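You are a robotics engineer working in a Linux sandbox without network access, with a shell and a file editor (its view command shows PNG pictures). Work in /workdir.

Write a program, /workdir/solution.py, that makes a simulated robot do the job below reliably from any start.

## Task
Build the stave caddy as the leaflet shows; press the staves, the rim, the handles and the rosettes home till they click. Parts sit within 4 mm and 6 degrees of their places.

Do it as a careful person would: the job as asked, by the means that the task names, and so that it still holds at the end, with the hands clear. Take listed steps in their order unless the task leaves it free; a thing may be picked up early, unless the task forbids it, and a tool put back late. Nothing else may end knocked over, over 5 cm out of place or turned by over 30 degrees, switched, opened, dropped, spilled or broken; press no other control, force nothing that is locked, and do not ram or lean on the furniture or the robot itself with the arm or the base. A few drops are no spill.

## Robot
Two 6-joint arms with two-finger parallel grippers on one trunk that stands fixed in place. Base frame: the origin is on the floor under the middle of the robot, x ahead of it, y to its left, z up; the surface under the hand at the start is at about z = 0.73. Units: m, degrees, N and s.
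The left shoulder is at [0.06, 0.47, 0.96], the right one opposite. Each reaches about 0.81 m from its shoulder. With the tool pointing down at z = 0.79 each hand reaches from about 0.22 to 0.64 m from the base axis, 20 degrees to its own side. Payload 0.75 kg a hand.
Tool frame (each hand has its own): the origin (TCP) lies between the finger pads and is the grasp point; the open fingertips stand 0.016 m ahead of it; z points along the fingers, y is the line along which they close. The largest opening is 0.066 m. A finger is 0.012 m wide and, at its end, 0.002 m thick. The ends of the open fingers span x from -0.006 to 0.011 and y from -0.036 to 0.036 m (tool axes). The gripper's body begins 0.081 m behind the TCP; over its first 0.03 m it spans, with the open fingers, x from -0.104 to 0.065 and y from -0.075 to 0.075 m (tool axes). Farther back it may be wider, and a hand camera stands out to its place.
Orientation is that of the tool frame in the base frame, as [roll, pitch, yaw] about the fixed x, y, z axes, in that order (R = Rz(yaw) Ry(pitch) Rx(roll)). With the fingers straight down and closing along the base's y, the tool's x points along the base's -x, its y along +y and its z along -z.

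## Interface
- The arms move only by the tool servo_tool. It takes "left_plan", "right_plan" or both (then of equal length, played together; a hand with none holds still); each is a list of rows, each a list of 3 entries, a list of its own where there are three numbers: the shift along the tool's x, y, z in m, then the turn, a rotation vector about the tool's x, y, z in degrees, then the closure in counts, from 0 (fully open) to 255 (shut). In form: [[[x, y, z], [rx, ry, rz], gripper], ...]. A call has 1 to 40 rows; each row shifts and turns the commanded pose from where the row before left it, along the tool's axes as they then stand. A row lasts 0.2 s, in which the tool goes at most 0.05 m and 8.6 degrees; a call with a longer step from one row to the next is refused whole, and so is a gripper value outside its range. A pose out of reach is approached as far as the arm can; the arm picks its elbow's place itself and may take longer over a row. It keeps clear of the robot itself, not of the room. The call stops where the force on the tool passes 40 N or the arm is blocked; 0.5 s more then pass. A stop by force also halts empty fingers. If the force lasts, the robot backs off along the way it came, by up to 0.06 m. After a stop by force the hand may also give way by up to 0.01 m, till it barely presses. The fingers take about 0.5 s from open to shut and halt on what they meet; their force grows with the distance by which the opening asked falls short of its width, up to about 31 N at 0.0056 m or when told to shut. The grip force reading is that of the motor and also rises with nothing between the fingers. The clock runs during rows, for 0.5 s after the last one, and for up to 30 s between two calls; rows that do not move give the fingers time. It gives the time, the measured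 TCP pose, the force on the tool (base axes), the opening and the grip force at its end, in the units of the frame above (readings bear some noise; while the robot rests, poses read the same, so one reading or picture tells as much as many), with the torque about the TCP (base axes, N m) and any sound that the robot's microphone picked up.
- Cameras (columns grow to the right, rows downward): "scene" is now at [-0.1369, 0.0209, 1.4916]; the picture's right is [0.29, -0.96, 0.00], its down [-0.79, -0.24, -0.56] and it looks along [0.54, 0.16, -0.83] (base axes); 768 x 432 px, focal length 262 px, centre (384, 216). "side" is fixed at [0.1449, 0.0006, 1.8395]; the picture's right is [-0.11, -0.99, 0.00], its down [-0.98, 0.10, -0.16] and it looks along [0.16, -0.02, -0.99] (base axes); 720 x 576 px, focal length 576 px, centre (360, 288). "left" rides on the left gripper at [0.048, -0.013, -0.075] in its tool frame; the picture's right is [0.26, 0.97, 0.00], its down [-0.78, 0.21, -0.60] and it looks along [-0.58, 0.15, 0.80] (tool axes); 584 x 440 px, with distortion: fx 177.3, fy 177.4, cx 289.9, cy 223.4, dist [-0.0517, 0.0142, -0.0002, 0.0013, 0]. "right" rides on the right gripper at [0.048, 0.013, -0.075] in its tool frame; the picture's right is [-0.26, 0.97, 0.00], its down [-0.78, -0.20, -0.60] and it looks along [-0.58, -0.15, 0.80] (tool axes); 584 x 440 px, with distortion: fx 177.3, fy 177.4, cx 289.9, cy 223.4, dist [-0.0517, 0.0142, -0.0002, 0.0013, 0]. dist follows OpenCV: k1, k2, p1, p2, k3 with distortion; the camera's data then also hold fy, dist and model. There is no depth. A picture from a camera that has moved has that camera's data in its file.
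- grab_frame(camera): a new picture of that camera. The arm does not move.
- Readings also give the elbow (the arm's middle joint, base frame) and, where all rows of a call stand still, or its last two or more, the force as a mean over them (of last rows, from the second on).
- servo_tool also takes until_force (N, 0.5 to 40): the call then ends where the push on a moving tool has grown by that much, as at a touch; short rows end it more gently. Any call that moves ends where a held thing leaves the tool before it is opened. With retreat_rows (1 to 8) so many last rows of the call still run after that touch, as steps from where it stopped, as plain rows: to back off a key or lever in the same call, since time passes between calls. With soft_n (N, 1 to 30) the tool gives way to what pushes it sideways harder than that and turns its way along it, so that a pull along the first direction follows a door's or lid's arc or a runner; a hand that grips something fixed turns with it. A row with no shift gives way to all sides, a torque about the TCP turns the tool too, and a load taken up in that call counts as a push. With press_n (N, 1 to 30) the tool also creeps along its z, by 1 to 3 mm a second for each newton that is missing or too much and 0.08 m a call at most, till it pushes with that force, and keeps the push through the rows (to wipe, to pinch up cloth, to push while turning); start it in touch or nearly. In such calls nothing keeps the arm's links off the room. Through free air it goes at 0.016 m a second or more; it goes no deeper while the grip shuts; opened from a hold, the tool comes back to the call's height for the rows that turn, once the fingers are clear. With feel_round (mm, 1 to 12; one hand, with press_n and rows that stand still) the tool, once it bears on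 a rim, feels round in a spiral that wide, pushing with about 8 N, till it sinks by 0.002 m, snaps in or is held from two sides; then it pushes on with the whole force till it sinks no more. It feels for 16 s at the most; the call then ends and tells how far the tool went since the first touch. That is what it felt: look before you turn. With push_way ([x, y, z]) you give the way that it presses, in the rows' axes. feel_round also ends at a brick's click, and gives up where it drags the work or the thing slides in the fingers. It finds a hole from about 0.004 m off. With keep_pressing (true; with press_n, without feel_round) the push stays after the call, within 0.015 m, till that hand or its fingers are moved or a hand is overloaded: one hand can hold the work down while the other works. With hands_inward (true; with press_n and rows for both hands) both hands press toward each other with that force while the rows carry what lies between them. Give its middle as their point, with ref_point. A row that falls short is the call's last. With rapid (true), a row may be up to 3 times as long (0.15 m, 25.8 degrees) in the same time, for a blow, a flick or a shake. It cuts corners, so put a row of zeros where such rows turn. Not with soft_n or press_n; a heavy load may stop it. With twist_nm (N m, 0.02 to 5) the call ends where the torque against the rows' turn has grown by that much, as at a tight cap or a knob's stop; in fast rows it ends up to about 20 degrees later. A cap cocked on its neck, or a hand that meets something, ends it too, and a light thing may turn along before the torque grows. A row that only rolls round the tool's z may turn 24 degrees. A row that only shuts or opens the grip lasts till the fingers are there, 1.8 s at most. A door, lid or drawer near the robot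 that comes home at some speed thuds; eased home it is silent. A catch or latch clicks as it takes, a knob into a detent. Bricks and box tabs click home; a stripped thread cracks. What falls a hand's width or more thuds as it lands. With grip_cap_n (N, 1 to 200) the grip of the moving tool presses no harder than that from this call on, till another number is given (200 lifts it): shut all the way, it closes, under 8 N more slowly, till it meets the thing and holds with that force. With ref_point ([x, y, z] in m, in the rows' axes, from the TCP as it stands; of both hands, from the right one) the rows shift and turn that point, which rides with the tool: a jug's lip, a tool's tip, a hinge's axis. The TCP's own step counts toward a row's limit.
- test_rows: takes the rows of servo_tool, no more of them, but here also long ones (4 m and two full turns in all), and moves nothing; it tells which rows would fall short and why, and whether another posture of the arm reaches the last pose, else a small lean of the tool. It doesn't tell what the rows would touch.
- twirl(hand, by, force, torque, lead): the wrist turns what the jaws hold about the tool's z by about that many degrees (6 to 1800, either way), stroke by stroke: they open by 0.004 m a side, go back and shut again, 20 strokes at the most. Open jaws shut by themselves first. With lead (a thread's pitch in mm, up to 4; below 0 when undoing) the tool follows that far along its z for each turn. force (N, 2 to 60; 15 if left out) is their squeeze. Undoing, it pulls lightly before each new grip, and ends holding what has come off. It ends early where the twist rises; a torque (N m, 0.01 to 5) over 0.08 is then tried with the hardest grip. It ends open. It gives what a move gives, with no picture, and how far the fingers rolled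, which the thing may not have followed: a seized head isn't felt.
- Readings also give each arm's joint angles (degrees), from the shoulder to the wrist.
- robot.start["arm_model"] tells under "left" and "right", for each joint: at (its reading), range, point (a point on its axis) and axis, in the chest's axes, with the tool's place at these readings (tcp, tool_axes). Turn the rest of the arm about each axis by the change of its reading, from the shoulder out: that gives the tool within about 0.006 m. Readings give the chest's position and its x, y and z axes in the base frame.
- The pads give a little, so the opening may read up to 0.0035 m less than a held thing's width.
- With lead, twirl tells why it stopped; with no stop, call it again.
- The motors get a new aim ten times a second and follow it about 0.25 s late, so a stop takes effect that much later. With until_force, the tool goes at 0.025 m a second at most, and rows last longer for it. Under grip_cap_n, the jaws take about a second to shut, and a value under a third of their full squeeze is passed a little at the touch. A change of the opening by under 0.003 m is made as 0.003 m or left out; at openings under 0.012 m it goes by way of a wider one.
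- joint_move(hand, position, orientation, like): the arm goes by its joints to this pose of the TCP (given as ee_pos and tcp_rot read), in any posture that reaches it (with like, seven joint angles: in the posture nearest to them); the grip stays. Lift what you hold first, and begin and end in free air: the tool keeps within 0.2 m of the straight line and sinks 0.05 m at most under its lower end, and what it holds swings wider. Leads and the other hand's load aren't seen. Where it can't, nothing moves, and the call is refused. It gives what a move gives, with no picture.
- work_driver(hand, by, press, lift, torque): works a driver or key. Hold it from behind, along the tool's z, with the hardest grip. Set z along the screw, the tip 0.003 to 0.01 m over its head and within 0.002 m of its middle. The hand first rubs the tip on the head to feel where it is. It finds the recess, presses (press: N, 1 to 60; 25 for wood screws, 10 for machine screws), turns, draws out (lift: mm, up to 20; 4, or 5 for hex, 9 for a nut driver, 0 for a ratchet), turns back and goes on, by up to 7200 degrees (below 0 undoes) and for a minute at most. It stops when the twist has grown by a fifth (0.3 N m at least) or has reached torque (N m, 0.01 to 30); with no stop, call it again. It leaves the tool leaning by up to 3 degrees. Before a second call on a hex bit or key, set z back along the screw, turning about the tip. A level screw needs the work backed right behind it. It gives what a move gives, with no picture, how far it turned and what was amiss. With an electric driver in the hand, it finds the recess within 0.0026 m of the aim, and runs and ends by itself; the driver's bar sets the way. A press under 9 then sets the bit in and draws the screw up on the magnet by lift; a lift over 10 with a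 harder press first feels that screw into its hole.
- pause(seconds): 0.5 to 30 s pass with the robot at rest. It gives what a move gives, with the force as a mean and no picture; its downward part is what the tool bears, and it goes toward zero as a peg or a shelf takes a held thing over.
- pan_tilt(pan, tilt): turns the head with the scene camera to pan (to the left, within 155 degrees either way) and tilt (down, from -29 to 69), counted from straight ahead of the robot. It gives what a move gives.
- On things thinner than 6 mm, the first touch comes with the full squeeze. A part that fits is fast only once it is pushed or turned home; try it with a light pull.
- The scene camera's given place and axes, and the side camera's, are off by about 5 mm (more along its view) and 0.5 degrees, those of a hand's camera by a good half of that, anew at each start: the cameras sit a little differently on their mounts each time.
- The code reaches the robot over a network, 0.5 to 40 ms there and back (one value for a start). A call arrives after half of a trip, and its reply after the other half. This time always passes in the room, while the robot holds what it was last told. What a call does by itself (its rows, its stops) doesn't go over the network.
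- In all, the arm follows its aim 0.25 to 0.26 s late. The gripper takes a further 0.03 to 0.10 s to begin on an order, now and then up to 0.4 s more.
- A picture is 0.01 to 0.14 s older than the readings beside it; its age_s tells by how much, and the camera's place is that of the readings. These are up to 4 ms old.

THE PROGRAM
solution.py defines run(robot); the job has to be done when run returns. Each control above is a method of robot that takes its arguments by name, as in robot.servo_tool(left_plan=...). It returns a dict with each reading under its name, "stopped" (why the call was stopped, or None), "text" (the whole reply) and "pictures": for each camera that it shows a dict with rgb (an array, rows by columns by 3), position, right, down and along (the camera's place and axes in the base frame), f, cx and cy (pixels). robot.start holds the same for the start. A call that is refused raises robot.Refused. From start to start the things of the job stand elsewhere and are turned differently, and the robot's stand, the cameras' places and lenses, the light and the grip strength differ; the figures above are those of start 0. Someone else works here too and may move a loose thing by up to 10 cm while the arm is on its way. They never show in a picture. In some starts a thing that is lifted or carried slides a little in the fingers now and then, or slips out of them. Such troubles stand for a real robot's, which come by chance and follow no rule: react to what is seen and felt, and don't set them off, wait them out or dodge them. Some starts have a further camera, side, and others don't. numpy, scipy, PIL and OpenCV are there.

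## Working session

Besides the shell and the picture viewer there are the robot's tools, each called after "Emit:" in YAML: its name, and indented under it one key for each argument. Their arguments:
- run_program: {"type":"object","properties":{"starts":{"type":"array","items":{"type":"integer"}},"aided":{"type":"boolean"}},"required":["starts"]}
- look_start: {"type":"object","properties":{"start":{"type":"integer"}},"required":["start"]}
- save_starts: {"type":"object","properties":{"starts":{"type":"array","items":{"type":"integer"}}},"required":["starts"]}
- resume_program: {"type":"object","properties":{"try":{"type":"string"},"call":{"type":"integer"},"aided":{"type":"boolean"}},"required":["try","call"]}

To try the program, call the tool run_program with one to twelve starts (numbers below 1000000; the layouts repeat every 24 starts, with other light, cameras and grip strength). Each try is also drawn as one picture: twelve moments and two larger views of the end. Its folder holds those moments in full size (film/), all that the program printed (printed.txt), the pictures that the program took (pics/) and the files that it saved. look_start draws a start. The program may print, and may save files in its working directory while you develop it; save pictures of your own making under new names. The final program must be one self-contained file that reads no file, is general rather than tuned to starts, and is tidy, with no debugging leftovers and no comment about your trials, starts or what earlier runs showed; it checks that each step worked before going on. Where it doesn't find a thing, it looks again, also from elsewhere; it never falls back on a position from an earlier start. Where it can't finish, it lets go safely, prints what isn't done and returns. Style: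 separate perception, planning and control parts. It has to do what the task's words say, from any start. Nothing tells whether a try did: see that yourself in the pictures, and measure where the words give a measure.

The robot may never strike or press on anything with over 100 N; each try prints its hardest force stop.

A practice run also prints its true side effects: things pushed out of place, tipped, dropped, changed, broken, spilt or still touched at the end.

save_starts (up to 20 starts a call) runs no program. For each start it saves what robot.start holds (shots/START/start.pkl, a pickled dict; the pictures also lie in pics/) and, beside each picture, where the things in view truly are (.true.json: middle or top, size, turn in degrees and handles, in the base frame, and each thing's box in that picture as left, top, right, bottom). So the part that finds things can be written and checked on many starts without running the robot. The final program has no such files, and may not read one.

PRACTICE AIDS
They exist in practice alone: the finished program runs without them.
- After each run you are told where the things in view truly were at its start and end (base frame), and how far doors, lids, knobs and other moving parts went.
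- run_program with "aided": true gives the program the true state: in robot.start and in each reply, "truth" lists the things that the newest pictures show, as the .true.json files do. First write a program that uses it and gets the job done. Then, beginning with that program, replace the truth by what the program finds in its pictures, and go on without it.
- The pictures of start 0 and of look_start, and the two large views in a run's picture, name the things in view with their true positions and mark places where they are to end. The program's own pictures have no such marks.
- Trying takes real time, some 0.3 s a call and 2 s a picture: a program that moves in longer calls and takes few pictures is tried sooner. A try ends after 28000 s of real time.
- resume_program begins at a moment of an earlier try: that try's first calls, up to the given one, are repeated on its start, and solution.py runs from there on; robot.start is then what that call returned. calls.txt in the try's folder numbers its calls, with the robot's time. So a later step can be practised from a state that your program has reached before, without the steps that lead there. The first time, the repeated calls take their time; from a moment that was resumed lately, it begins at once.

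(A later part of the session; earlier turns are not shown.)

```bash
cd /workdir/dev; cat src/46_rim.py src/47_handle.py src/48_caddy.py src/49_fallen.py
```

```text
def rim_edges():
    """Points and tangents of the holes and the window in the rim's top face."""
    window, normals = box_sides(*RIM_WINDOW, 3 * MM, 14)
    parts = [circles(STAVE_HOLES, 5.1 * MM, 12), circles(RIM_HOLES[10:], 2.8 * MM, 10), (window, np.cross(UP, normals))]
    return [np.vstack(column) for column in zip(*parts)]


RIM_EDGES = rim_edges()


def rim_outline(place, eye=None):
    return apply(place, RIM_EDGES[0]), RIM_EDGES[1] @ place[:3, :3].T


def rim_contrast(view, places):
    """For each pose and each point of the rim's outline, how much lighter the face is than the opening."""
    if "light" not in view.cache:
        view.cache["light"] = np.log(view.rgb.mean(2) + 25)
    points, tangents = RIM_EDGES
    sides = points + np.multiply.outer([1.2 * MM, -1.2 * MM], np.cross(tangents, UP))
    pixels = view.project(sides[:, None] @ np.swapaxes(places[:, :3, :3], 1, 2) + places[:, None, :3, 3])
    face, opening = view.read(pixels, view.cache["light"])
    return (face - opening) * (view.read(pixels[0], view.free) > 0.99)


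def fit_rim(view, place, spread):
    """The pose of the rim's top face, from a guess, and its support; spread is that of its shifts (mm) and turns."""
    trials = np.array(list(itertools.product(range(-8, 9, 2), range(-8, 9, 2), [0], [0], [0], range(-6, 7, 2))), float)
    scores = np.tanh(4 * rim_contrast(view, np.array([nudged(place, trial) for trial in trials]))).mean(1)
    change, marks = fit_outline([view], lambda c, eye: rim_outline(nudged(place, c)), spread, trials[scores.argmax()])
    place = nudged(place, change)
    return place, support(marks * (rim_contrast(view, place[None]) > 0.06), 0.15)


def rim_guesses(view, middle, half, z):
    """Poses of light frames about a darker window, as large as the rim's."""
    chart = Chart(middle, half, z, 2 * MM)
    shown = view.shows(chart.points)
    if not shown.any():
        return []
    layer = np.log(chart.of(view)[..., 0] + 25)
    layer = shown * (layer - np.median(layer[shown]))

    def paint(x, y):
        beyond = box_distance(x, y, *RIM_WINDOW)
        bars, window = (beyond > MM) & (beyond < 18 * MM), (beyond < -MM) & (beyond > -14 * MM)
        return bars / bars.sum() - window / window.sum()

    return [flat_pose(x, y, z, yaw) for x, y, yaw, _ in chart.matches(layer, paint, 0.08, np.arange(0, 180, 4), 3, 0.04)]


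def handle_outline(place, eye):
    """Points and tangents of a handle's outer outline, as seen from the eye."""
    corners = apply(place, HANDLE_CORNERS)
    bars = np.roll(corners, -1, 0) - corners
    rays = unit(corners - eye)
    facing = np.sign((eye - place[:3, 3]) @ place[:3, 1])
    sides = facing * unit(np.cross(bars, rays))
    straight = (corners + HANDLE_RADIUS * sides)[:, None] + np.linspace(0.05, 0.95, 12)[:, None] * bars[:, None]
    before = np.roll(sides, 1, 0)
    onward = facing * np.cross(rays, before)
    bends = np.arccos(np.clip((before * sides).sum(1), -1, 1))[:, None, None] * np.linspace(0.2, 0.8, 4)[:, None]
    outward = np.cos(bends) * before[:, None] + np.sin(bends) * onward[:, None]
    points = np.concatenate([straight, corners[:, None] + HANDLE_RADIUS * outward], 1)
    tangents = np.concatenate([np.broadcast_to(unit(bars)[:, None], straight.shape), np.cross(rays[:, None], outward)], 1)
    return points.reshape(-1, 3), tangents.reshape(-1, 3)


def sight_held_handle(views, tool, load):
    """The pose in the tool frame of the handle in the fingers; the last view was taken at this tool pose."""
    views = [view.riding_with(views[-1]) for view in views]
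    change, _ = fit_outline(views, lambda c, eye: handle_outline(tool @ nudged(load, c), eye), (3, 0.5, 1.5, 0.5, 0.7, 0.5),
                            reaches=(5, 3, 2, 1.5))
    note("held handle", change, support(_))
    # Its near corners are rounder than the model's, which makes it seem a little farther away.
    return nudged(load, change * [1, 0, 1, 0, 1, 0] - [0.9, 0, 0, 0, 0, 0])


def sight_handle_rack(view, rack):
    """How far the handles' rack is from where the stave rack's pose puts it, and the fit's support."""
    top = shifted(rack @ HANDLE_RACK, HANDLE_SLOTS[0][2, 3] * UP)
    sides, normals = box_sides(*HANDLE_RACK_HALF, 2 * MM, 24)
    view = view.behind([apply(rack @ slot, bar) for slot in HANDLE_SLOTS for bar in HANDLE_BARS])

    def outline(change, eye):
        place = moved(top, change)
        return apply(place, sides), np.cross(UP, normals) @ place[:3, :3].T

    change, marks = fit_outline([view], outline, (3, 3, 0.3), reaches=(8, 5, 3, 1.5))
    return change * [MM, MM, 0], support(marks, 0.15)


def handle_shows(view, place):
    """The share of a handle's top that the view shows grey and wrapped."""
    top = apply(place, np.linspace(*HANDLE_CORNERS[1:3], 24))
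    pixels = view.project(top[view.shows(top)])
    if len(pixels) < 8:
        return 0.0
    red, _, blue = view.read(pixels).T
    return np.mean((view.read(pixels, roughness(view)) > 0.4) & (blue > 0.68 * red))


def redness(view):
    if "red" not in view.cache:
        view.cache["red"] = np.log(view.rgb + 10) @ np.float32([100, -170, 70])
    return view.cache["red"]


def yarn_colours(view):
    return np.log(view.rgb + 10) @ np.float32([[150, 0], [-200, 60], [50, 0]])


def heart_outline(place):
    points, tangents = circles(HEART_TOP * UP, HEART_RADIUS, 24)
    return apply(place, points), tangents @ place[:3, :3].T


def rosette_likeness(view, middle, places):
    """How well rosettes at these poses explain the red and the cream about a point (1 at best)."""
    points = Chart(middle, 0.03, middle[2], 1.25 * MM).points
    points = points[view.shows(points)]
    if not len(points):
        return np.zeros(len(places))
    pixels = view.project(points)
    red, blue = view.read(pixels, redness(view)), view.read(pixels)[:, 2] + 10
    plain, full = np.percentile(red, (40, 97))
    red = np.clip(2 * (red - plain) / max(full - plain, 30) - 0.4, 0, 1)
    cream = np.clip(2 * blue / np.average(blue, weights=red + 1e-3) - 2.4, 0, 1) * (1 - red)
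    eyes, rays = (view.eye - places[:, None, :3, 3]) @ places[:, :3, :3], (points - view.eye) @ places[:, :3, :3]
    depths = []
    for height, radius, half in ROSETTE_BALLS:
        eye, ray = (eyes - height * UP) / (radius, radius, half), rays / (radius, radius, half)
        nearest = -(eye * ray).sum(-1) / (ray * ray).sum(-1)
        inside = (1 - ((eye + nearest[..., None] * ray) ** 2).sum(-1)) / (ray * ray).sum(-1)
        depths.append(np.where(inside > 0, nearest - np.sqrt(np.abs(inside)), np.inf))
    petals, heart, _ = (depths == np.min(depths, 0)) & np.isfinite(depths)
    return (petals @ (2 * red - 1) + heart @ (2 * cream - 1)) / (red.sum() + heart.sum(1) + 30)


def fit_rosette(views, place, rise=0.1):
    """The pose of a rosette that stands or has tipped over, from a guess, and its likeness.

    rise is how far (mm) it may be from the guessed height.
    """
    middle = apply(place, ROSETTE_FACE * UP)

    def likeness(places):
        return np.mean([rosette_likeness(view, middle, np.array(places)) for view in views], 0)

    def lying(x, y, way, tilt=ROSETTE_TIPPED):
        turn = spin(2, way) @ spin(1, tilt)
        return pose((*middle[:2] + np.array([x, y]) * MM - ROSETTE_FACE * turn[:2, 2], place[2, 3]), turn)

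    shift, marks = fit_outline(views, lambda shift, eye: heart_outline(shifted(lying(0, 0, 0, 0), shift * MM)), (3, 3, rise),
                               layer=redness, reaches=(4, 3, 2))
    standing = shifted(lying(0, 0, 0, 0), shift * MM)
    trials = list(itertools.product(range(-8, 9, 4), range(-8, 9, 4), range(0, 360, 45)))
    start = trials[likeness([lying(*trial) for trial in trials]).argmax()]
    best, score = climb(lambda trials: likeness([lying(*trial) for trial in trials]), start, (1.5, 1.5, 12), 3)
    return max((standing, (likeness([standing])[0] + support(marks)) / 2), (lying(*best), score), key=lambda fit: fit[1])


def find_rosettes(view, middle, half, z):
    """Poses at which the view seems to show rosettes whose pins end at height z."""
    chart = Chart(middle, half, z + ROSETTE_FACE, 1.5 * MM)
    layer = view.shows(chart.points) * np.clip(chart.of(view, redness(view)), 0, 70)

    def paint(x, y):
        r = np.hypot(x, y) / ROSETTE_RADIUS
        petals, around = (r > 0.3) & (r < 0.9), (r > 1.2) & (r < 1.6)
        return petals / petals.sum() - around / around.sum()

    guesses = [pose((x, y, z)) for x, y, _, score in chart.matches(layer, paint, 0.025, [0], 4, 0.025) if score > 14]
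    fits = [fit_rosette([view], guess) for guess in guesses]
    return [place for place, likeness in fits if likeness > 0.36]


PETAL_MIDDLES = np.array([spin(2, turn) @ PETAL_MIDDLE for turn in range(0, 360, 60) for _ in range(9)])
PETAL_NORMALS = np.array([heading(turn + along) for turn in range(0, 360, 60) for along in range(-80, 81, 20)])


def rosette_outline(place, swell):
    """Points and tangents of a rosette's petals and heart; blur makes the red seem to swell."""
    heart, around = circles(HEART_TOP * UP, HEART_RADIUS - swell, 24)
    points = np.vstack([PETAL_MIDDLES + (PETAL_RADIUS + swell) * PETAL_NORMALS, heart])
    return apply(place, points), np.vstack([np.cross(UP, PETAL_NORMALS), around]) @ place[:3, :3].T


def sight_held_rosette(view, tool, load):
    """The pose in the tool frame of a rosette that may have slid or tipped in the fingers, and the fit's support.

    Its distance and its tilt show less clearly than its slide, and count less.
    """
    view, middle = view.riding_with(view), apply(load, ROSETTE_FACE * UP)
    sight = unit(middle - apply(inverse(tool), view.eye))
    squashed = tool @ np.diag([1, min(view.width / 0.029, 1), 1, 1])

    def slid(change):
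        shift = (np.array([change[0], change[1], 0]) + change[2] * sight) * MM
        return pose(middle + shift, from_rotvec([change[3], change[4], 0])) @ pose(-middle) @ load @ flat_pose(0, 0, 0, change[5])

    def outline(change, eye):
        return rosette_outline(squashed @ slid(change), change[6] * MM)

    trials = np.array([(x, 0, 0, 0, pitch, turn, 0) for x in range(-8, 9, 2) for pitch in (-10, 0, 10) for turn in range(-30, 30, 6)])
    scores = [edge_strength(view, *outline(trial, view.eye))[0].mean() for trial in trials]
    fits = [fit_outline([view], outline, (4, 0.5, 1.5, 5, 8, 100, 0.3), start, yarn_colours) for start in trials[np.argsort(scores)[-3:]]]
    change, marks = max(fits, key=lambda fit: support(fit[1]))
    note("held rosette", change, support(marks), view.width)
    return slid(change * [1, 1, 0.7, 0.7, 0.7, 1, 1]), support(marks)


def fit_board(view, place, holes, radius, depth, standing, bare):
    """The pose of a drilled board's top, from a guess, by its free holes and by the staves in the others,
    of which the share bare is hidden from below.

    Returns the pose, the fit's support, and the support for each hole or its stave.
    """
    def outline(change, eye):
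        mouths = apply(moved(place, change), holes)
        staves = stave_outline(eye, mouths - depth * UP, mouths + (STAVE_LENGTH - depth) * UP, bare)
        rings = circles(mouths, radius, 22)
        return [np.where(standing[:, None, None], stave, ring.reshape(stave.shape)).reshape(-1, 3)
                for stave, ring in zip(staves, rings)]

    points, tangents = outline(np.zeros(3), view.eye)
    trials = np.array(list(itertools.product(np.arange(-9, 9.1, 1.5), np.arange(-9, 9.1, 1.5), (-2, 0, 2), [0])))
    placed = laid_out(trials[:, :3] * [MM, MM, 1] + [*place[:2, 3], 0], points - place[:3, 3] * [1, 1, 0])
    starts = [np.zeros(4), trials[edge_strength(view, placed, tangents)[0].mean(1).argmax()]]
    spread = (10, 10, 10, 2 if standing.all() else 0.01)
    change, marks = max((fit_outline([view], outline, spread, start) for start in starts), key=lambda fit: support(fit[1]))
    return moved(place, change), support(marks), np.array([support(each) for each in marks.reshape(len(holes), -1)])


def fit_caddy(view, place, standing, layers):
    """fit_board for the base, with these staves standing and so many bands about them."""
    bare = max(0.3, (HOLE_DEPTH + layers * BAND_HEIGHT + 2 * MM) / STAVE_LENGTH)
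    if not standing.all():
        view = view.behind([apply(place, PAD_BODY)])
    return fit_board(view, place, STAVE_HOLES, HOLE_RADIUS, HOLE_DEPTH, standing, bare)


def fit_rack(view, place, racked):
    """fit_board for the stave rack, whose pose is that of its underside."""
    top, backing, each = fit_board(view, shifted(place, RACK_HEIGHT * UP), RACK_PLACES, RACK_HOLE_RADIUS, RACK_HEIGHT, racked, 0.3)
    return shifted(top, -RACK_HEIGHT * UP), backing, each


def find_stray_stave(views, base):
    """The foot of a stave that has stayed upright on the pad, on the base or in a hole of it; None if the views show none."""
    points = Chart(base[:2, 3], 0.08, BASE_TOP, MM).points.reshape(-1, 3)
    local = apply(inverse(base), points)
    scores = np.mean([standing_score([view], points, BASE_TOP + 0.02, STAVE_TOP - 0.004) for view in views], 0)
    best = np.argmax(scores * (box_distance(*local.T[:2], *BASE_HALF) < 0))
    on_pad = box_distance(*local[best, :2], *PAD_HALF) < 0
    in_hole = np.linalg.norm(STAVE_HOLES - local[best], axis=1).min() < HOLE_RADIUS
    foot = points[best] + (on_pad * PAD_THICKNESS - in_hole * HOLE_DEPTH) * UP
    _, top, backing = sight_loose_stave(views, foot)
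    note("stray?", local[best] / MM, scores[best], (top - foot) / MM, backing)
    return top - STAVE_LENGTH * UP if scores[best] > 0.25 and backing > 0.45 else None


def woodiness(view):
    """How much each pixel has the colour of a stave, from 0 to 1."""
    if "wood" not in view.cache:
        red, green, blue = np.moveaxis(np.log(view.rgb + 15), -1, 0)
        view.cache["wood"] = np.clip((red - blue - 0.25) / 0.2, 0, 1) * np.clip((2 * green - red - blue) / 0.08 + 0.8, 0, 1)
    return view.cache["wood"]


def lying_pose(middle, axis):
    across = unit(np.cross(UP, axis))
    return pose(middle, np.column_stack([axis, across, np.cross(axis, across)]))


def lying_guesses(view, middle, half, count=5):
    """Poses at which the view may show a lying stave: two edges with wood between them, which do not run on."""
    chart, maps = Chart(middle, half, TRAY + 0.012, 1.5 * MM), []
    wood, yaws = chart.of(view, woodiness(view)), np.arange(0, 180, 4)

    def mean_along(layer, yaw, aside, near=0.0, far=0.042):
        line = chart.stencil(lambda x, y: (near <= abs(x)) * (abs(x) < far) * np.clip(1 - abs(y - aside) / chart.cell, 0, 1), 0.07, yaw)
        return cv2.filter2D(layer, -1, line / line.sum(), borderType=cv2.BORDER_CONSTANT)

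    for yaw in yaws:
        edges = edge_strength(view, chart.points, heading(yaw))[0].astype(np.float32)
        sides, beyond = (np.array([mean_along(edges, yaw, side * STAVE_RADIUS, *span) for side in (-1, 1)])
                         for span in ((), (0.054, 0.068)))
        maps.append((0.7 * sides.min(0) + 0.3 * sides.mean(0) - 0.3 * np.maximum(beyond.min(0), 0)) * mean_along(wood, yaw, 0))
    best, which, found = np.max(maps, 0), np.argmax(maps, 0), []
    while len(found) < count and best.max() > 0.12:
        cell = np.unravel_index(best.argmax(), best.shape)
        found.append(flat_pose(*chart.points[cell], yaws[which[cell]]))
        best[(np.abs(apply(inverse(found[-1]), chart.points)) < (0.05, 0.008, 1)).all(-1)] = 0
    return found


def stave_signs(view, middles, axes):
    """Signs, each from 0 to 1, that staves have these middles and axes, and the share of each stave that is in view."""
    middles, axes = middles[:, None], axes[:, None]
    centres = middles + np.r_[-53, -42:43:7, 53][:, None] * MM * axes
    sight, clear = middles - view.eye, view.shows(centres)
    side = unit(np.cross(axes, sight))
    core, left, right = (np.log(view.read(view.project(centres + aside * MM * side)) + 15) for aside in (0, -3.3, 3.3))
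    steps, pairs = np.linalg.norm(np.diff(core, axis=1), axis=-1), clear[:, 1:] & clear[:, :-1]

    def mean(values, shown=clear[:, 1:-1]):
        return (values * shown).sum(-1) / np.maximum(shown.sum(-1), 1)

    sides = mean(*cord_edges(view, centres[:, 1:-1], axes, STAVE_RADIUS))
    out = np.array([[-1], [-1], [1], [1]]) * axes
    tips = middles + STAVE_LENGTH / 2 * out + 1.3 * MM * np.array([[-1], [1], [-1], [1]]) * side
    tips -= 2.5 * MM * np.cross(side, axes) * np.sign((out * sight).sum(-1, keepdims=True))
    outline = 0.6 * sides.min(0) + 0.2 * sides.mean(0) + 0.2 * mean(*edge_strength(view, tips, side))
    wood = mean(view.read(view.project(centres[:, 1:-1]), woodiness(view)))
    rounded = mean(np.clip((core - (left + right) / 2).mean(-1)[:, 1:-1] / 0.12 + 0.3, 0, 1))
    even = mean(1 / (1 + (steps[:, 1:-1] / 0.15) ** 2), pairs[:, 1:-1])
    ending = np.where(pairs[:, [0, -1]], np.minimum(steps[:, [0, -1]] / 0.3, 1), 0.5).min(1)
    return outline, wood, rounded, even, ending, clear[:, 1:-1].mean(1)


def stave_likeness(views, middles, axes):
    """How much the views show staves with these middles and axes; about 0.4 for a real one."""
    signs = np.array([stave_signs(view, middles, axes) for view in views])
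    shares = signs[:, -1:]
    outline, *others = (signs[:, :-1] * shares).sum(0) / np.maximum(shares.sum(0), 0.6 * len(views))
    return outline * np.prod(0.3 + 0.7 * np.array(others), 0)


def fit_lying_stave(views, guess, rises=range(-16, 41, 4), slides=range(-20, 21, 4)):
    """The pose of a lying or leaning stave, and its likeness, from a guess that suits the first view.

    Each end may be higher by one of the rises, and the whole may be farther along by one of the slides (mm).
    """
    ends = apply(guess, np.outer((-1, 1), (0.045, 0, 0)))
    rays = (ends - views[0].eye) / (ends - views[0].eye)[:, 2:]
    trials = np.array(list(itertools.product(rises, rises, slides))) * MM
    tips = ends + trials[:, :2, None] * rays
    axes = unit(tips[:, 1] - tips[:, 0])
    middles = tips.mean(1) + trials[:, 2:] * axes
    best = stave_likeness(views, middles, axes).argmax()
    start = lying_pose(middles[best], axes[best])

    def staves(changes):
        return apply(start, changes[:, :3] * MM), unit(np.insert(changes[:, 3:], 0, 48, axis=1)) @ start[:3, :3].T

    change, likeness = climb(lambda changes: stave_likeness(views, *staves(changes)), np.zeros(5), (2.5, 1.5, 1.5, 1.5, 1.5), 4)
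    return lying_pose(*np.squeeze(staves(change[None]))), likeness
```

```bash
cd /workdir/dev; cat src/50_control.py src/60_plan.py
```

```text
# ======================================================================================
# Control
# ======================================================================================

STIFFNESS = np.array([43.0, 265.0, 227.0, 10.4, 37.0, 10.4])
# How far each joint's aim lies beyond the joint while it turns down (first row) or up;
# for the shoulder, per metre of reach.
TRAILS = np.array([[-0.28, -4.05, -0.85, -0.08, -0.12, -0.23], [0.28, -0.95, -0.18, 0.12, 0.0, 0.24]])
TRAIL_SPREAD = np.array([0.3, 0.55, 0.5, 0.35, 0.45, 0.35])
AIM_LOW, AIM_HIGH = np.array([[-174, -100, 16, -174, -100, -174], [174, 69.5, 176, 174, 125.5, 174]])
OPEN = 66 * MM


def closure_for(width):
    return int(round(np.clip(255 * (1 - width / OPEN), 0, 255)))


class Arm:
    """Drives one arm to true poses, allowing for the sag and the friction of its soft joints."""

    def __init__(self, robot, name):
        self.robot, self.name, self.chain = robot, name, Chain(name)
        self.closure, self.clicks, self.hooking, self.gains = 0, 0, None, 1
        self.load, self.load_bodies, self.taken_at = np.eye(4), [cuboid(0, 0, 0, 0)], None
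        self.take(robot.start)
        self.assume(self.joints)
        self.trails, self.run_up, self.adrift = TRAILS.copy(), np.zeros(6), True

    def take(self, reply):
        rotation = Rotation.from_euler("xyz", reply[self.name + "_tcp_rot"], degrees=True).as_matrix()
        self.joints = self.chain.solve(pose(reply[self.name + "_ee_pos"], rotation))
        self.width = reply[self.name + "_width"]
        self.force = np.array(reply[self.name + "_wrist_force"], float)
        self.reply = reply
        self.listen(reply)

    def listen(self, reply):
        self.clicks += sum(str(reply.get("heard")).count(sound) for sound in ("snap", "click"))

    def assume(self, aim):
        """Takes it that the robot's command stands at these joint aims."""
        self.aim, self.command = np.array(aim), self.chain.forward(aim)
        self.goal, self.trail = self.joints.copy(), aim - self.joints
        self.strain, self.side_push = np.zeros(6), np.zeros(3)

    @property
    def tool(self):
        return self.chain.true_pose(self.joints)

    @property
    def target(self):
        return self.chain.true_pose(self.goal)

    @property
    def holds(self):
        """Whether something keeps the fingers apart, or has been hooked between them at their present closure."""
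        return self.closure == self.hooking or self.width > OPEN * (1 - self.closure / 255) + 2.5 * MM

    def at(self, point):
        """Where a point of the tool is."""
        return apply(self.tool, point)

    def overhang(self):
        """How far below the TCP a held part may reach."""
        corners = apply(self.load, np.vstack(self.load_bodies)) if self.holds else np.zeros((1, 3))
        return np.linalg.norm(corners[:, ::2], axis=1).max()

    def loading(self, q):
        """Scale of each joint's trail: the shoulder's grows with the reach."""
        wrist = self.chain.links(q)[1][4]
        return np.array([1, np.linalg.norm((wrist - self.chain.shoulder)[:2]), 1, 1, 1, 1])

    def at_rest(self, q):
        """The aims that hold the joints at q."""
        return q + self.trails.mean(0) * self.loading(q)

    def jump(self, tool):
        """Goes to a pose by the joints, after which the robot's aim is known exactly."""
        q = self.at_rest(self.chain.joints_for(tool))
        aim = self.chain.forward(q)
        angles = Rotation.from_matrix(aim[:3, :3]).as_euler("xyz", degrees=True)
        self.take(self.robot.joint_move(hand=self.name, position=aim[:3, 3].tolist(), orientation=angles.tolist(),
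                                        like=np.insert(q, 2, 0.0).tolist()))
        self.assume(q)
        self.adrift = False

    def rows_to(self, aim, eased):
        """Rows that take the robot's command to these joint aims; eased rows slow down towards the end."""
        aim = np.clip(aim, AIM_LOW, AIM_HIGH)
        start, end = self.command, self.chain.forward(aim)
        distance, angle = gap(start, end)
        count = int(max(distance / 0.047, angle / 8.2)) + 1
        shares = list(np.arange(1, count + 1) / count)
        while eased and (1 - ([0] + shares)[-2]) * (distance + angle * 2 * MM) > 1.5 * MM:
            shares.insert(-1, (1 + ([0] + shares)[-2]) / 2)
        rows = []
        for share in shares:
            step = inverse(self.command) @ blend(start, end, share)
            shift, turn = np.round(step[:3, 3], 4), np.round(to_rotvec(step[:3, :3]), 2)
            rows.append([shift.tolist(), turn.tolist(), self.closure])
            self.command = self.command @ pose(shift, from_rotvec(turn))
        self.aim = aim
        return rows

    def send(self, aims, rest=1, **options):
        """Plays these joint aims as rows and waits for some rows more."""
        rows = [row for k, aim in enumerate(aims) for row in self.rows_to(aim, k == len(aims) - 1)]
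        rows += [[[0, 0, 0], [0, 0, 0], self.closure]] * rest
        for first in range(0, len(rows), 40):
            self.take(self.robot.servo_tool(**{self.name + "_plan": rows[first:first + 40]}, **options))
            if "left the tool" in str(self.reply["stopped"]):
                self.hooking = None
            if self.reply["stopped"] or "out of reach" in self.reply["text"]:
                self.assume(self.joints + self.trail)
                self.adrift = True
                raise Trouble("the %s arm was stopped: %s" % (self.name, self.reply["stopped"] or "out of reach"))

    def aims_along(self, waypoints, stride):
        """Joint aims for straight lines through the waypoints, each ahead of its joint by the trail."""
        aims, start = [], self.target
        self.run_up = np.zeros(6)
        for end in waypoints:
            distance, angle = gap(start, end)
            count = int(max(distance / stride, angle / 7.5)) + 1
            for k in range(count):
                q = self.chain.joints_for(blend(start, end, (k + 1) / count))
                step = q - self.goal
                self.run_up = np.where(step * self.run_up > 0, self.run_up + step, step)
                wanted = np.where(step > 0, self.trails[1], self.trails[0]) * self.loading(q)
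                self.trail = self.trail + (wanted - self.trail) * np.clip(np.abs(self.run_up) / 0.05 - 0.5, 0, 1)
                self.goal = q
                aims.append(q + self.trail)
            start = end
        return aims

    def move(self, *waypoints, stride=0.04, rest=1, free=True):
        """Moves through the waypoints; in free air, learns the trails from where it has got to."""
        self.send(self.aims_along(waypoints, stride), rest)
        if free:
            self.goal, self.trail = self.joints.copy(), self.aim - self.joints
            loading = self.loading(self.goal)
            surprise = np.clip(self.trail / loading - self.trails, -1, 1) * np.clip(2 * loading, 0, 1) ** 4
            self.trails += 0.35 * surprise * [self.run_up < -0.07, self.run_up > 0.07]
            self.adrift |= (np.abs(self.trails - TRAILS) > 1.4 * TRAIL_SPREAD).any()
            self.trails = np.clip(self.trails, TRAILS - TRAIL_SPREAD, TRAILS + TRAIL_SPREAD)

    def travel(self, tool, height, width=None):
        """Rises to a height, crosses over without winding up the wrist, and comes down to a pose."""
        start, end = (shifted(m, max(height - m[2, 3], 0) * UP) for m in (self.target, tool))
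        if self.adrift:
            note("RESYNC", self.name, (self.trails - TRAILS).ravel())
            self.move(start, free=False)
            with contextlib.suppress(self.robot.Refused):
                self.jump(start)
        first, last = self.chain.solve(start), self.chain.solve(end)
        count = int(np.abs(last - first).max() / 20) + 1
        over = [pose(blend(start, end, share)[:3, 3], self.chain.forward(first + share * (last - first))[:3, :3])
                for share in np.arange(1, count) / count]
        if width is not None:
            if gap(start, self.target)[0] > MM:
                self.move(start, rest=0, free=False)
            self.closure = closure_for(width)
        self.move(start, *over, end, tool)

    def settle(self, tool, point=(0, 0, 0), within=0.7 * MM, tries=5):
        """Moves until a point of the tool is where this pose puts it."""
        for _ in range(tries):
            distance = np.linalg.norm(self.at(point) - apply(tool, point))
            if distance < within and gap(self.tool, tool)[1] < 0.7:
                break
            self.move(tool, stride=0.01)

    def grip(self, width):
        self.closure, self.hooking = closure_for(width), None
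        self.send([], rest=4)

    def bear(self, tool, point, newtons, stride=0.008):
        """Takes a point of the tool to a place, at whatever height it bears, and pushes it down there.

        The aims trail as on a way down, and are strained beyond the joints so that the push is
        straight; what the point then misses sideways is made up for in the next push.
        """
        place = apply(tool, point)
        tool, start = shifted(tool, UP * (self.at(point) - place)), self.target
        self.goal = self.chain.joints_for(shifted(start, (tool[2, 3] - start[2, 3] + 2 * MM) * UP))
        aims = np.array(self.aims_along([tool], stride))
        aims = np.vstack([aims, aims[-1]])
        levers = self.chain.levers(self.goal + self.chain.offsets, place)
        strain = np.degrees(levers @ (self.side_push - newtons * UP) / STIFFNESS)
        if not self.strain.any():
            aims = np.vstack([aims, aims[-1], aims[-1]])
        strains, self.strain = np.linspace(self.strain, strain, len(aims) + 1)[1:], strain
        self.send(aims + strains)
        miss = (place - self.at(point)) * [1, 1, 0]
        wanted = self.side_push + 0.6 * np.linalg.solve(levers.T / STIFFNESS @ levers, miss) * [1, 1, 0]
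        axes = spin(2, bearing(place - self.chain.shoulder))
        self.side_push = axes @ np.clip(wanted @ axes, -6, 6)

    def relax(self):
        """Stops pushing and stays where it is."""
        aim = self.at_rest(self.joints)
        self.send(np.linspace(self.aim, aim, 3)[1:])
        self.assume(aim)

    def press(self, tool, point, most, lowest, highest=np.inf):
        """Pushes down at a pose, harder and harder, until a click.

        It ends without one at the most force, when the point has sunk below the lowest height,
        or when a fair push leaves it above the highest.
        """
        clicks = self.clicks
        pushed = []  # dev
        for newtons in np.arange(6, most + 13, 3.5):
            self.bear(tool, point, newtons)
            pushed.append((newtons, *((self.at(point) - apply(tool, point)) / MM).round(1), round(self.force[2], 1)))  # dev
            height = self.at(point)[2]
            if self.clicks > clicks or height < lowest or self.force[2] > (most if height < highest else 9):
                break
        note("press", len(pushed), np.array(pushed[0]), np.array(pushed[-1]), self.clicks - clicks)
        self.relax()

    def rise(self, height, stride=0.012):
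        self.move(shifted(self.target, height * UP), stride=stride, free=False)

    def past_load(self, view):
        """The view without what the held part hides."""
        return view.behind([apply(self.tool @ self.load, body) for body in self.load_bodies if self.holds])

    def look(self):
        reply = self.robot.grab_frame(camera=self.name)
        self.listen(reply)
        view = View(reply["pictures"][self.name], self.tool @ self.chain.mount(), self.joints.copy(), self.width)
        view.rgb = np.minimum(view.rgb * self.gains, 255)
        mask_fingers(view, self.chain.mount())
        if not self.holds:
            mask_platform(view)
        return view


# ======================================================================================
# Planning
# ======================================================================================

SAFE_HEIGHT, TOP_HEIGHT = 0.875, 0.91
FINGERTIP = 16.6 * MM
# Cross-sections of a finger: z, the span of x, and the span of y from its inner face (mm).
FINGER_SECTIONS = np.array([(16.6, -6, 6, 0, 2), (5, -7, 10, 0, 7), (-10, -12, 14, 2, 14), (-26, -18, 18, 4, 22),
                            (-45, -25, 27, 6, 30), (-65, -30, 27, 6, 42)])
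# The gripper's rail, its camera and what stands out behind: spans of x, y and z (mm).
BODY_BOXES = [((-30, 30), (-75, 75), (-111, -81)), ((0, 68), (-36, 36), (-120, -72)),
              ((-104, 0), (-36, 36), (-120, -81)), ((-45, 45), (-45, 45), (-220, -120))]


@functools.lru_cache(None)
def hand_points(width):
    """Points on the surface of a hand with this opening, in the tool frame."""
    points = []
    for z in np.r_[np.linspace(16.6, -14, 9), -20, -26, -35, -45, -55, -65]:
        x0, x1, y0, y1 = (np.interp(-z, -FINGER_SECTIONS[:, 0], column) for column in FINGER_SECTIONS.T[1:])
        ring = [(x0, y0), (x0, (y0 + y1) / 2), (0.5 * x0, y1), (0, y1), (0.5 * x1, y1), (x1, (y0 + y1) / 2), (x1, y0), (0, y0)]
        points += [(x, side * (y + width / MM / 2), z) for x, y in ring for side in (-1, 1)]
    for box in BODY_BOXES:
        points += itertools.product(*(np.linspace(low, high, int((high - low) / 16) + 2) for low, high in box))
    return np.array(points) * MM


class Block:
    """Something to keep clear of: an upright prism with rounded corners, hollow if it has a wall."""

    def __init__(self, place, half, top, radius=0.0, wall=None):
        self.inward, self.half, self.top, self.radius, self.wall = inverse(place), half, top, radius, wall

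    def distance(self, points):
        local = apply(self.inward, points)
        aside = box_distance(local[..., 0], local[..., 1], *self.half, self.radius)
        if self.wall:
            aside = np.abs(aside + self.wall / 2) - self.wall / 2
        above = points[..., 2] - self.top
        return np.hypot(np.maximum(aside, 0), np.maximum(above, 0)) + np.minimum(np.maximum(aside, above), 0)


def post(point, radius, top):
    return Block(pose(point), (radius, radius), top, radius)


def surroundings(place):
    """Things as high as a band, which may lie anywhere at some distance from a place."""
    return Block(levelled(place, 0), (1, 1), TRAY + BAND_HEIGHT, 1, 0.9)


PLATFORM = Block(pose(), (PLATFORM_EDGE, 0.7), 0.845)


def clearance(tool, width, blocks):
    points = apply(tool, hand_points(width))
    return min(block.distance(points).min() for block in [PLATFORM, *blocks])


def ease(chain, tool, width, blocks=(), lift=0.0):
    """How well a pose suits the arm, also when lifted: up to 1 with reach and room to spare, below 0 without."""
    reach = min(chain.margin(tool), chain.margin(shifted(tool, lift * UP)), 10) / 10
    if reach < -1:
        return reach - 10
    room = min(clearance(tool, width, blocks) / (6 * MM), 1)
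    return 0.8 * min(reach, room) + 0.1 * (reach + room)


def best_transfer(chain, grips, width, starts, ends):
    """The easiest way to take a part from one place to another.

    grips are tool poses in the part's frame, each with a price. starts and ends each hold the part's
    poses that are as good as one another, the blocks there and the lift needed.
    Returns the ease, the grip and the part's poses at the start and at the end.
    """
    plans = []
    for grip, price in grips:
        chosen = [max(((ease(chain, place @ grip, width, blocks, lift) - 0.05 * twist(chain, place @ grip), place)
                       for place in places), key=lambda choice: choice[0]) for places, blocks, lift in (starts, ends)]
        eases = [choice[0] for choice in chosen]
        plans.append((0.8 * min(eases) + 0.1 * sum(eases) - price, grip, chosen[0][1], chosen[1][1]))
    return max(plans, key=lambda plan: plan[0])


def twist(chain, tool):
    """How far the wrist is rolled, in quarter turns."""
    return np.abs(chain.solve(tool)[[3, 5]]).sum() / 90


def either_way(place):
    return [place, place @ flat_pose(0, 0, 0, 180)]


def any_way(place):
    return [place @ flat_pose(0, 0, 0, yaw) for yaw in range(0, 360, 10)]


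def grip_at(place, rotation, point):
    """The tool pose with this rotation that has a point of the tool at a place."""
    return pose(place - rotation @ point, rotation)


def lowest_corner(lean):
    """The fingertips' lowest point in a hand that leans."""
    return np.array([6 * MM * np.clip(lean / 3, -1, 1), 0, FINGERTIP])


def viewpoint(chain, target, distance, turn=0.0, lean=0.0, side=0.0, floor=SAFE_HEIGHT):
    """A tool pose from which the camera has the target in its clear view; None if there is none."""
    out = bearing(target - chain.shoulder)
    for back, extra in itertools.product((0, 0.03, 0.06, 0.1), sorted(range(-32, 60, 4), key=lambda e: abs(e - 1))):
        rotation = from_rotvec(side * heading(out)) @ hand_down(out + turn, lean + extra, out)
        eye = target - (distance + back) * rotation @ unit([-0.1, 0, 1])
        tool = pose(eye - rotation @ chain.mount()[:3, 3], rotation)
        if tool[2, 3] > floor and eye[0] > 0.2 and chain.margin(tool) > 3:
            return tool
    return None


def work_spot(points, room, base):
    """Where both arms reach the base best, a spot farther out for turning it on the way, and a clearing behind."""
    labels, _ = ndimage.label(room > 0.04)
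    own = labels == labels.ravel()[np.linalg.norm((points - base[:3, 3])[..., :2], axis=-1).argmin()]

    def nearest(ideal, wanted):
        cost = np.linalg.norm(points[..., :2] - ideal, axis=-1) + 3 * np.maximum(wanted - room, 0) + ~own
        return flat_pose(*points.reshape(-1, 3)[cost.argmin(), :2], BASE_TOP, -10)

    spot = nearest((0.31, -0.02), 0.072)
    return spot, nearest(spot[:2, 3] + (0.09, 0), 0.088), levelled(nearest(spot[:2, 3] + (0.145, 0), 0.06), TABLE)[:3, 3]


def plan_haul(chain, start, end):
    """Merit, grip and opening for hauling the base by two fingertips set into two of its holes."""
    plans = []
    for (a, b), lean in itertools.product(itertools.permutations(STAVE_HOLES, 2), (41, 36, 31)):
        width = round(np.linalg.norm(b - a) - 2 * MM, 4)
        if 0.03 < width < 0.06:
            grip = grip_at((a + b) / 2, hand_down(bearing(b - a) - 90, lean), lowest_corner(lean))
            tools = [blend(start, end, share) @ grip for share in (0, 0.5, 1)]
            worst = min(ease(chain, tool, width, lift=0.03) for tool in tools)
            price = (41 - lean) / 40 + 0.3 * (width < 0.05) + 0.1 * max(twist(chain, tool) for tool in tools)
            plans.append((min(worst, 0.6) - price, grip, width))
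    return max(plans, key=lambda plan: plan[0])


def pad_grips(shifts=(0, -12, 12, -24, 24), leans=range(-30, 31, 6)):
    """Grips across the pad's width, with the fingertips just above its underside."""
    return [(grip_at(np.array([x, 0, 3]) * MM, hand_down(0, lean), lowest_corner(lean)), abs(lean) / 150 + abs(x) / 100)
            for x in shifts for lean in leans]


def roomier_place(chain, pad, blocks):
    """A pose near by to which the pad can be slid, and at which it can be gripped."""
    def merit(change):
        end = moved(pad, change)
        swept = np.vstack([apply(blend(pad, end, share), PAD_CORE[0]) for share in (0.5, 1)])
        room = min(block.distance(swept).min() for block in blocks)
        easy = max(ease(chain, place @ grip, OPEN, blocks, 0.06) for place in either_way(end) for grip, _ in pad_grips([0], (-18, 0, 18)))
        return min(easy, 0.9) + min(room / 0.01 - 1, 0) - np.hypot(*change[:2]) / 200 - abs(change[2]) / 150

    return moved(pad, max(itertools.product((0, 25, 50, 75), range(-60, 61, 30), range(-60, 61, 30)), key=merit))


def plan_slide(chain, start, end, blocks):
    """Grip, opening and lean for sliding the pad from one pose to another with both fingertips on its top."""
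    def merit(plan):
        grip, width, _ = plan
        return 20 * width + sum(min(ease(chain, place @ grip, width, blocks, 0.03), 0.7) - 0.15 * twist(chain, place @ grip)
                                for place in (start, end))

    return max(((grip_at(PAD_THICKNESS * UP, hand_down(yaw, lean), lowest_corner(lean)), width, lean)
                for yaw in range(0, 360, 15) for lean in range(-40, 21, 10) for width in (0.02, 0.032, 0.044)), key=merit)


def band_grips(shifts):
    """Grips of a band's long wall that come between two staves and have its nearer end under the camera."""
    return [(grip_at(np.array([x + shift, 48, -1]) * MM, hand_down(yaw, lean), lowest_corner(lean) * [0.5, 0, 1]), abs(lean) / 100)
            for x, yaw in ((-18, 0), (18, 180)) for shift in shifts for lean in range(-32, 41, 8)]


def plan_hooking(chain, band, blocks, ends):
    """best_transfer for a band, with reach left for rolling the hand about the gripped wall.

    A tilted band is taken by its higher long wall, and rather towards its lower end.
    """
    def plan(place):
        grips = [(grip, price - min(chain.margin(place @ about_wall(12) @ grip), 0) / 10 + 80 * place[2, 0] * grip[0, 3])
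                 for grip, price in band_grips((0, -4, 4) if tilt_of(band) > 4 else [0])]
        return best_transfer(chain, grips, 0.022, ([place], blocks, 0.1), ends)

    return max((plan(place) for place in either_way(band) if place[2, 1] > -0.15), key=lambda found: found[0])


def rim_grips():
    """Grips across a bar of the rim, rather a long one, with the fingertips just above its underside."""
    return [(grip_at(np.array([x, y, -9]) * MM, hand_down(yaw + back, lean), lowest_corner(lean)), abs(lean) / 100 + price)
            for x, y, yaw, price in ((0, 40.5, 0, 0), (56, 0, 90, 0.5)) for back in (0, 180) for lean in range(-32, 41, 8)]


def handle_grips():
    """Grips of a handle's faces, with the fingertips just above its underside."""
    return [(grip_at(4 * MM * UP, hand_down(0, lean), lowest_corner(lean)), abs(lean) / 100) for lean in range(-24, 33, 8)]


def rosette_grips():
    """Grips across a rosette's petals."""
    return [(grip_at((ROSETTE_PIN + 3 * MM) * UP, hand_down(0, lean), lowest_corner(lean) * [0.5, 0, 1]), abs(lean) / 100)
            for lean in range(-24, 33, 8)]


def tipped_grips():
    """Grips from above across the petals of a rosette that has tipped over."""
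    return [(grip_at(16 * MM * UP, spin(1, -ROSETTE_TIPPED) @ hand_down(yaw, lean), (0, 0, FINGERTIP - 6 * MM)), abs(lean) / 100)
            for yaw in (0, 180) for lean in range(-16, 33, 8)]


def level_ways(place):
    """The turns of a round part about its axis at which the fingers close on it horizontally."""
    return [way for way in any_way(place) if abs(way[2, 1]) < 0.1]


def handy_places(chain, part, spots, grips, width, blocks):
    """The best few of the poses at which a part can be laid down on these spots, for taking it by one of these grips."""
    places = [pose(spot, spin(2, yaw) @ part[:3, :3]) for spot in spots for yaw in range(0, 360, 45)]
    return sorted(places, key=lambda place: -max(ease(chain, way @ grip, width, blocks, 0.06) - price
                                                 for way in level_ways(place) for grip, price in grips))[:8]


def stave_grip(chain, stations):
    """Tool poses, with one lean, for holding a stave by its top; stations hold top, opening, blocks and lift."""
    plans = []
    for lean in range(10, 46, 5):
        chosen = []
        for top, width, blocks, lift in stations:
            tools = [(pose(top - 5 * MM * UP, hand_down(bearing(top - chain.shoulder) + turn, lean)), abs(turn) / 150)
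                     for turn in range(-36, 37, 9)]
            chosen.append(max(((ease(chain, tool, width, blocks, lift) - price, tool) for tool, price in tools),
                              key=lambda choice: choice[0]))
        plans.append((min(choice[0] for choice in chosen) - abs(lean - 15) / 100, [choice[1] for choice in chosen]))
    return max(plans, key=lambda plan: plan[0])


def lying_grip(along, lean, yaw=0):
    """A grip across a lying stave, before the fingertips have gone down beside it."""
    return grip_at(np.array([along, 0, 0.5]) * MM, hand_down(yaw, lean), lowest_corner(lean))


def end_grips():
    """Grips of a lying stave's top from beyond it, by which the hand can stand it up."""
    return [(lying_grip(along, lean), (lean + 39) / 80 + (38 - along) / 60) for along in (38, 32) for lean in (-39, -35, -31)]


def cross_grips(shifts=range(-39, 40, 13)):
    """Grips anywhere along a lying stave, rather near its middle."""
    return [(lying_grip(along, lean, yaw), abs(lean) / 150 + abs(along) / 300)
            for along in shifts for lean in range(-30, 31, 15) for yaw in (0, 180)]


def stave_beds(chain, spots, grips, blocks):
    """The best few of the poses at which a stave can be laid down on these spots, for taking it by one of these grips."""
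    def merit(place):
        room = min(block.distance(apply(place, STAVE_AXIS)).min() for block in blocks)
        return min(room / 0.02, max(min(ease(chain, way @ flat_pose(0, 0, 0, slip) @ grip, 0.02, blocks, 0.1) for slip in (-7, 7))
                                    for way in either_way(place) for grip, _ in grips))

    beds = [flat_pose(*spot + STAVE_RADIUS * UP, yaw) for spot in spots for yaw in range(0, 180, 15)]
    merits = np.array([merit(bed) for bed in beds])
    return [way for k in merits.argsort()[-6:] if merits[k] > merits.max() - 0.2 for way in either_way(beds[k])]


def easiest(chain, tools, width, blocks=(), lift=0.06):
    """Of some tool poses, the one that suits the arm best."""
    return max(tools, key=lambda tool: ease(chain, tool, width, blocks, lift) - 0.15 * twist(chain, tool))


def holding_pose(chain, top, load, blocks):
    """The tool pose for holding a stave upright with its top at a place."""
    tools = [flat_pose(*top - STAVE_LENGTH * UP, yaw) @ inverse(load) for yaw in range(0, 360, 9)]
    return easiest(chain, tools, 0.02, blocks, 0.11)


def tapping_pose(chain, point, blocks):
    """The tool pose for pressing on a point with the shut fingertips, and the point of the tool that presses."""
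    out = bearing(point - chain.shoulder)
    plans = []
    for turn, lean in itertools.product(range(-60, 61, 15), range(0, 41, 8)):
        tip = lowest_corner(lean) * [0.6, 0, 1]
        tool = grip_at(point, hand_down(out + turn, lean), tip)
        easy = ease(chain, shifted(tool, 6 * MM * UP), 0.0, blocks, 0.03)
        plans.append((easy - 0.15 * twist(chain, tool) - lean / 150, tool, tip))
    return max(plans, key=lambda plan: plan[0])[1:]
```

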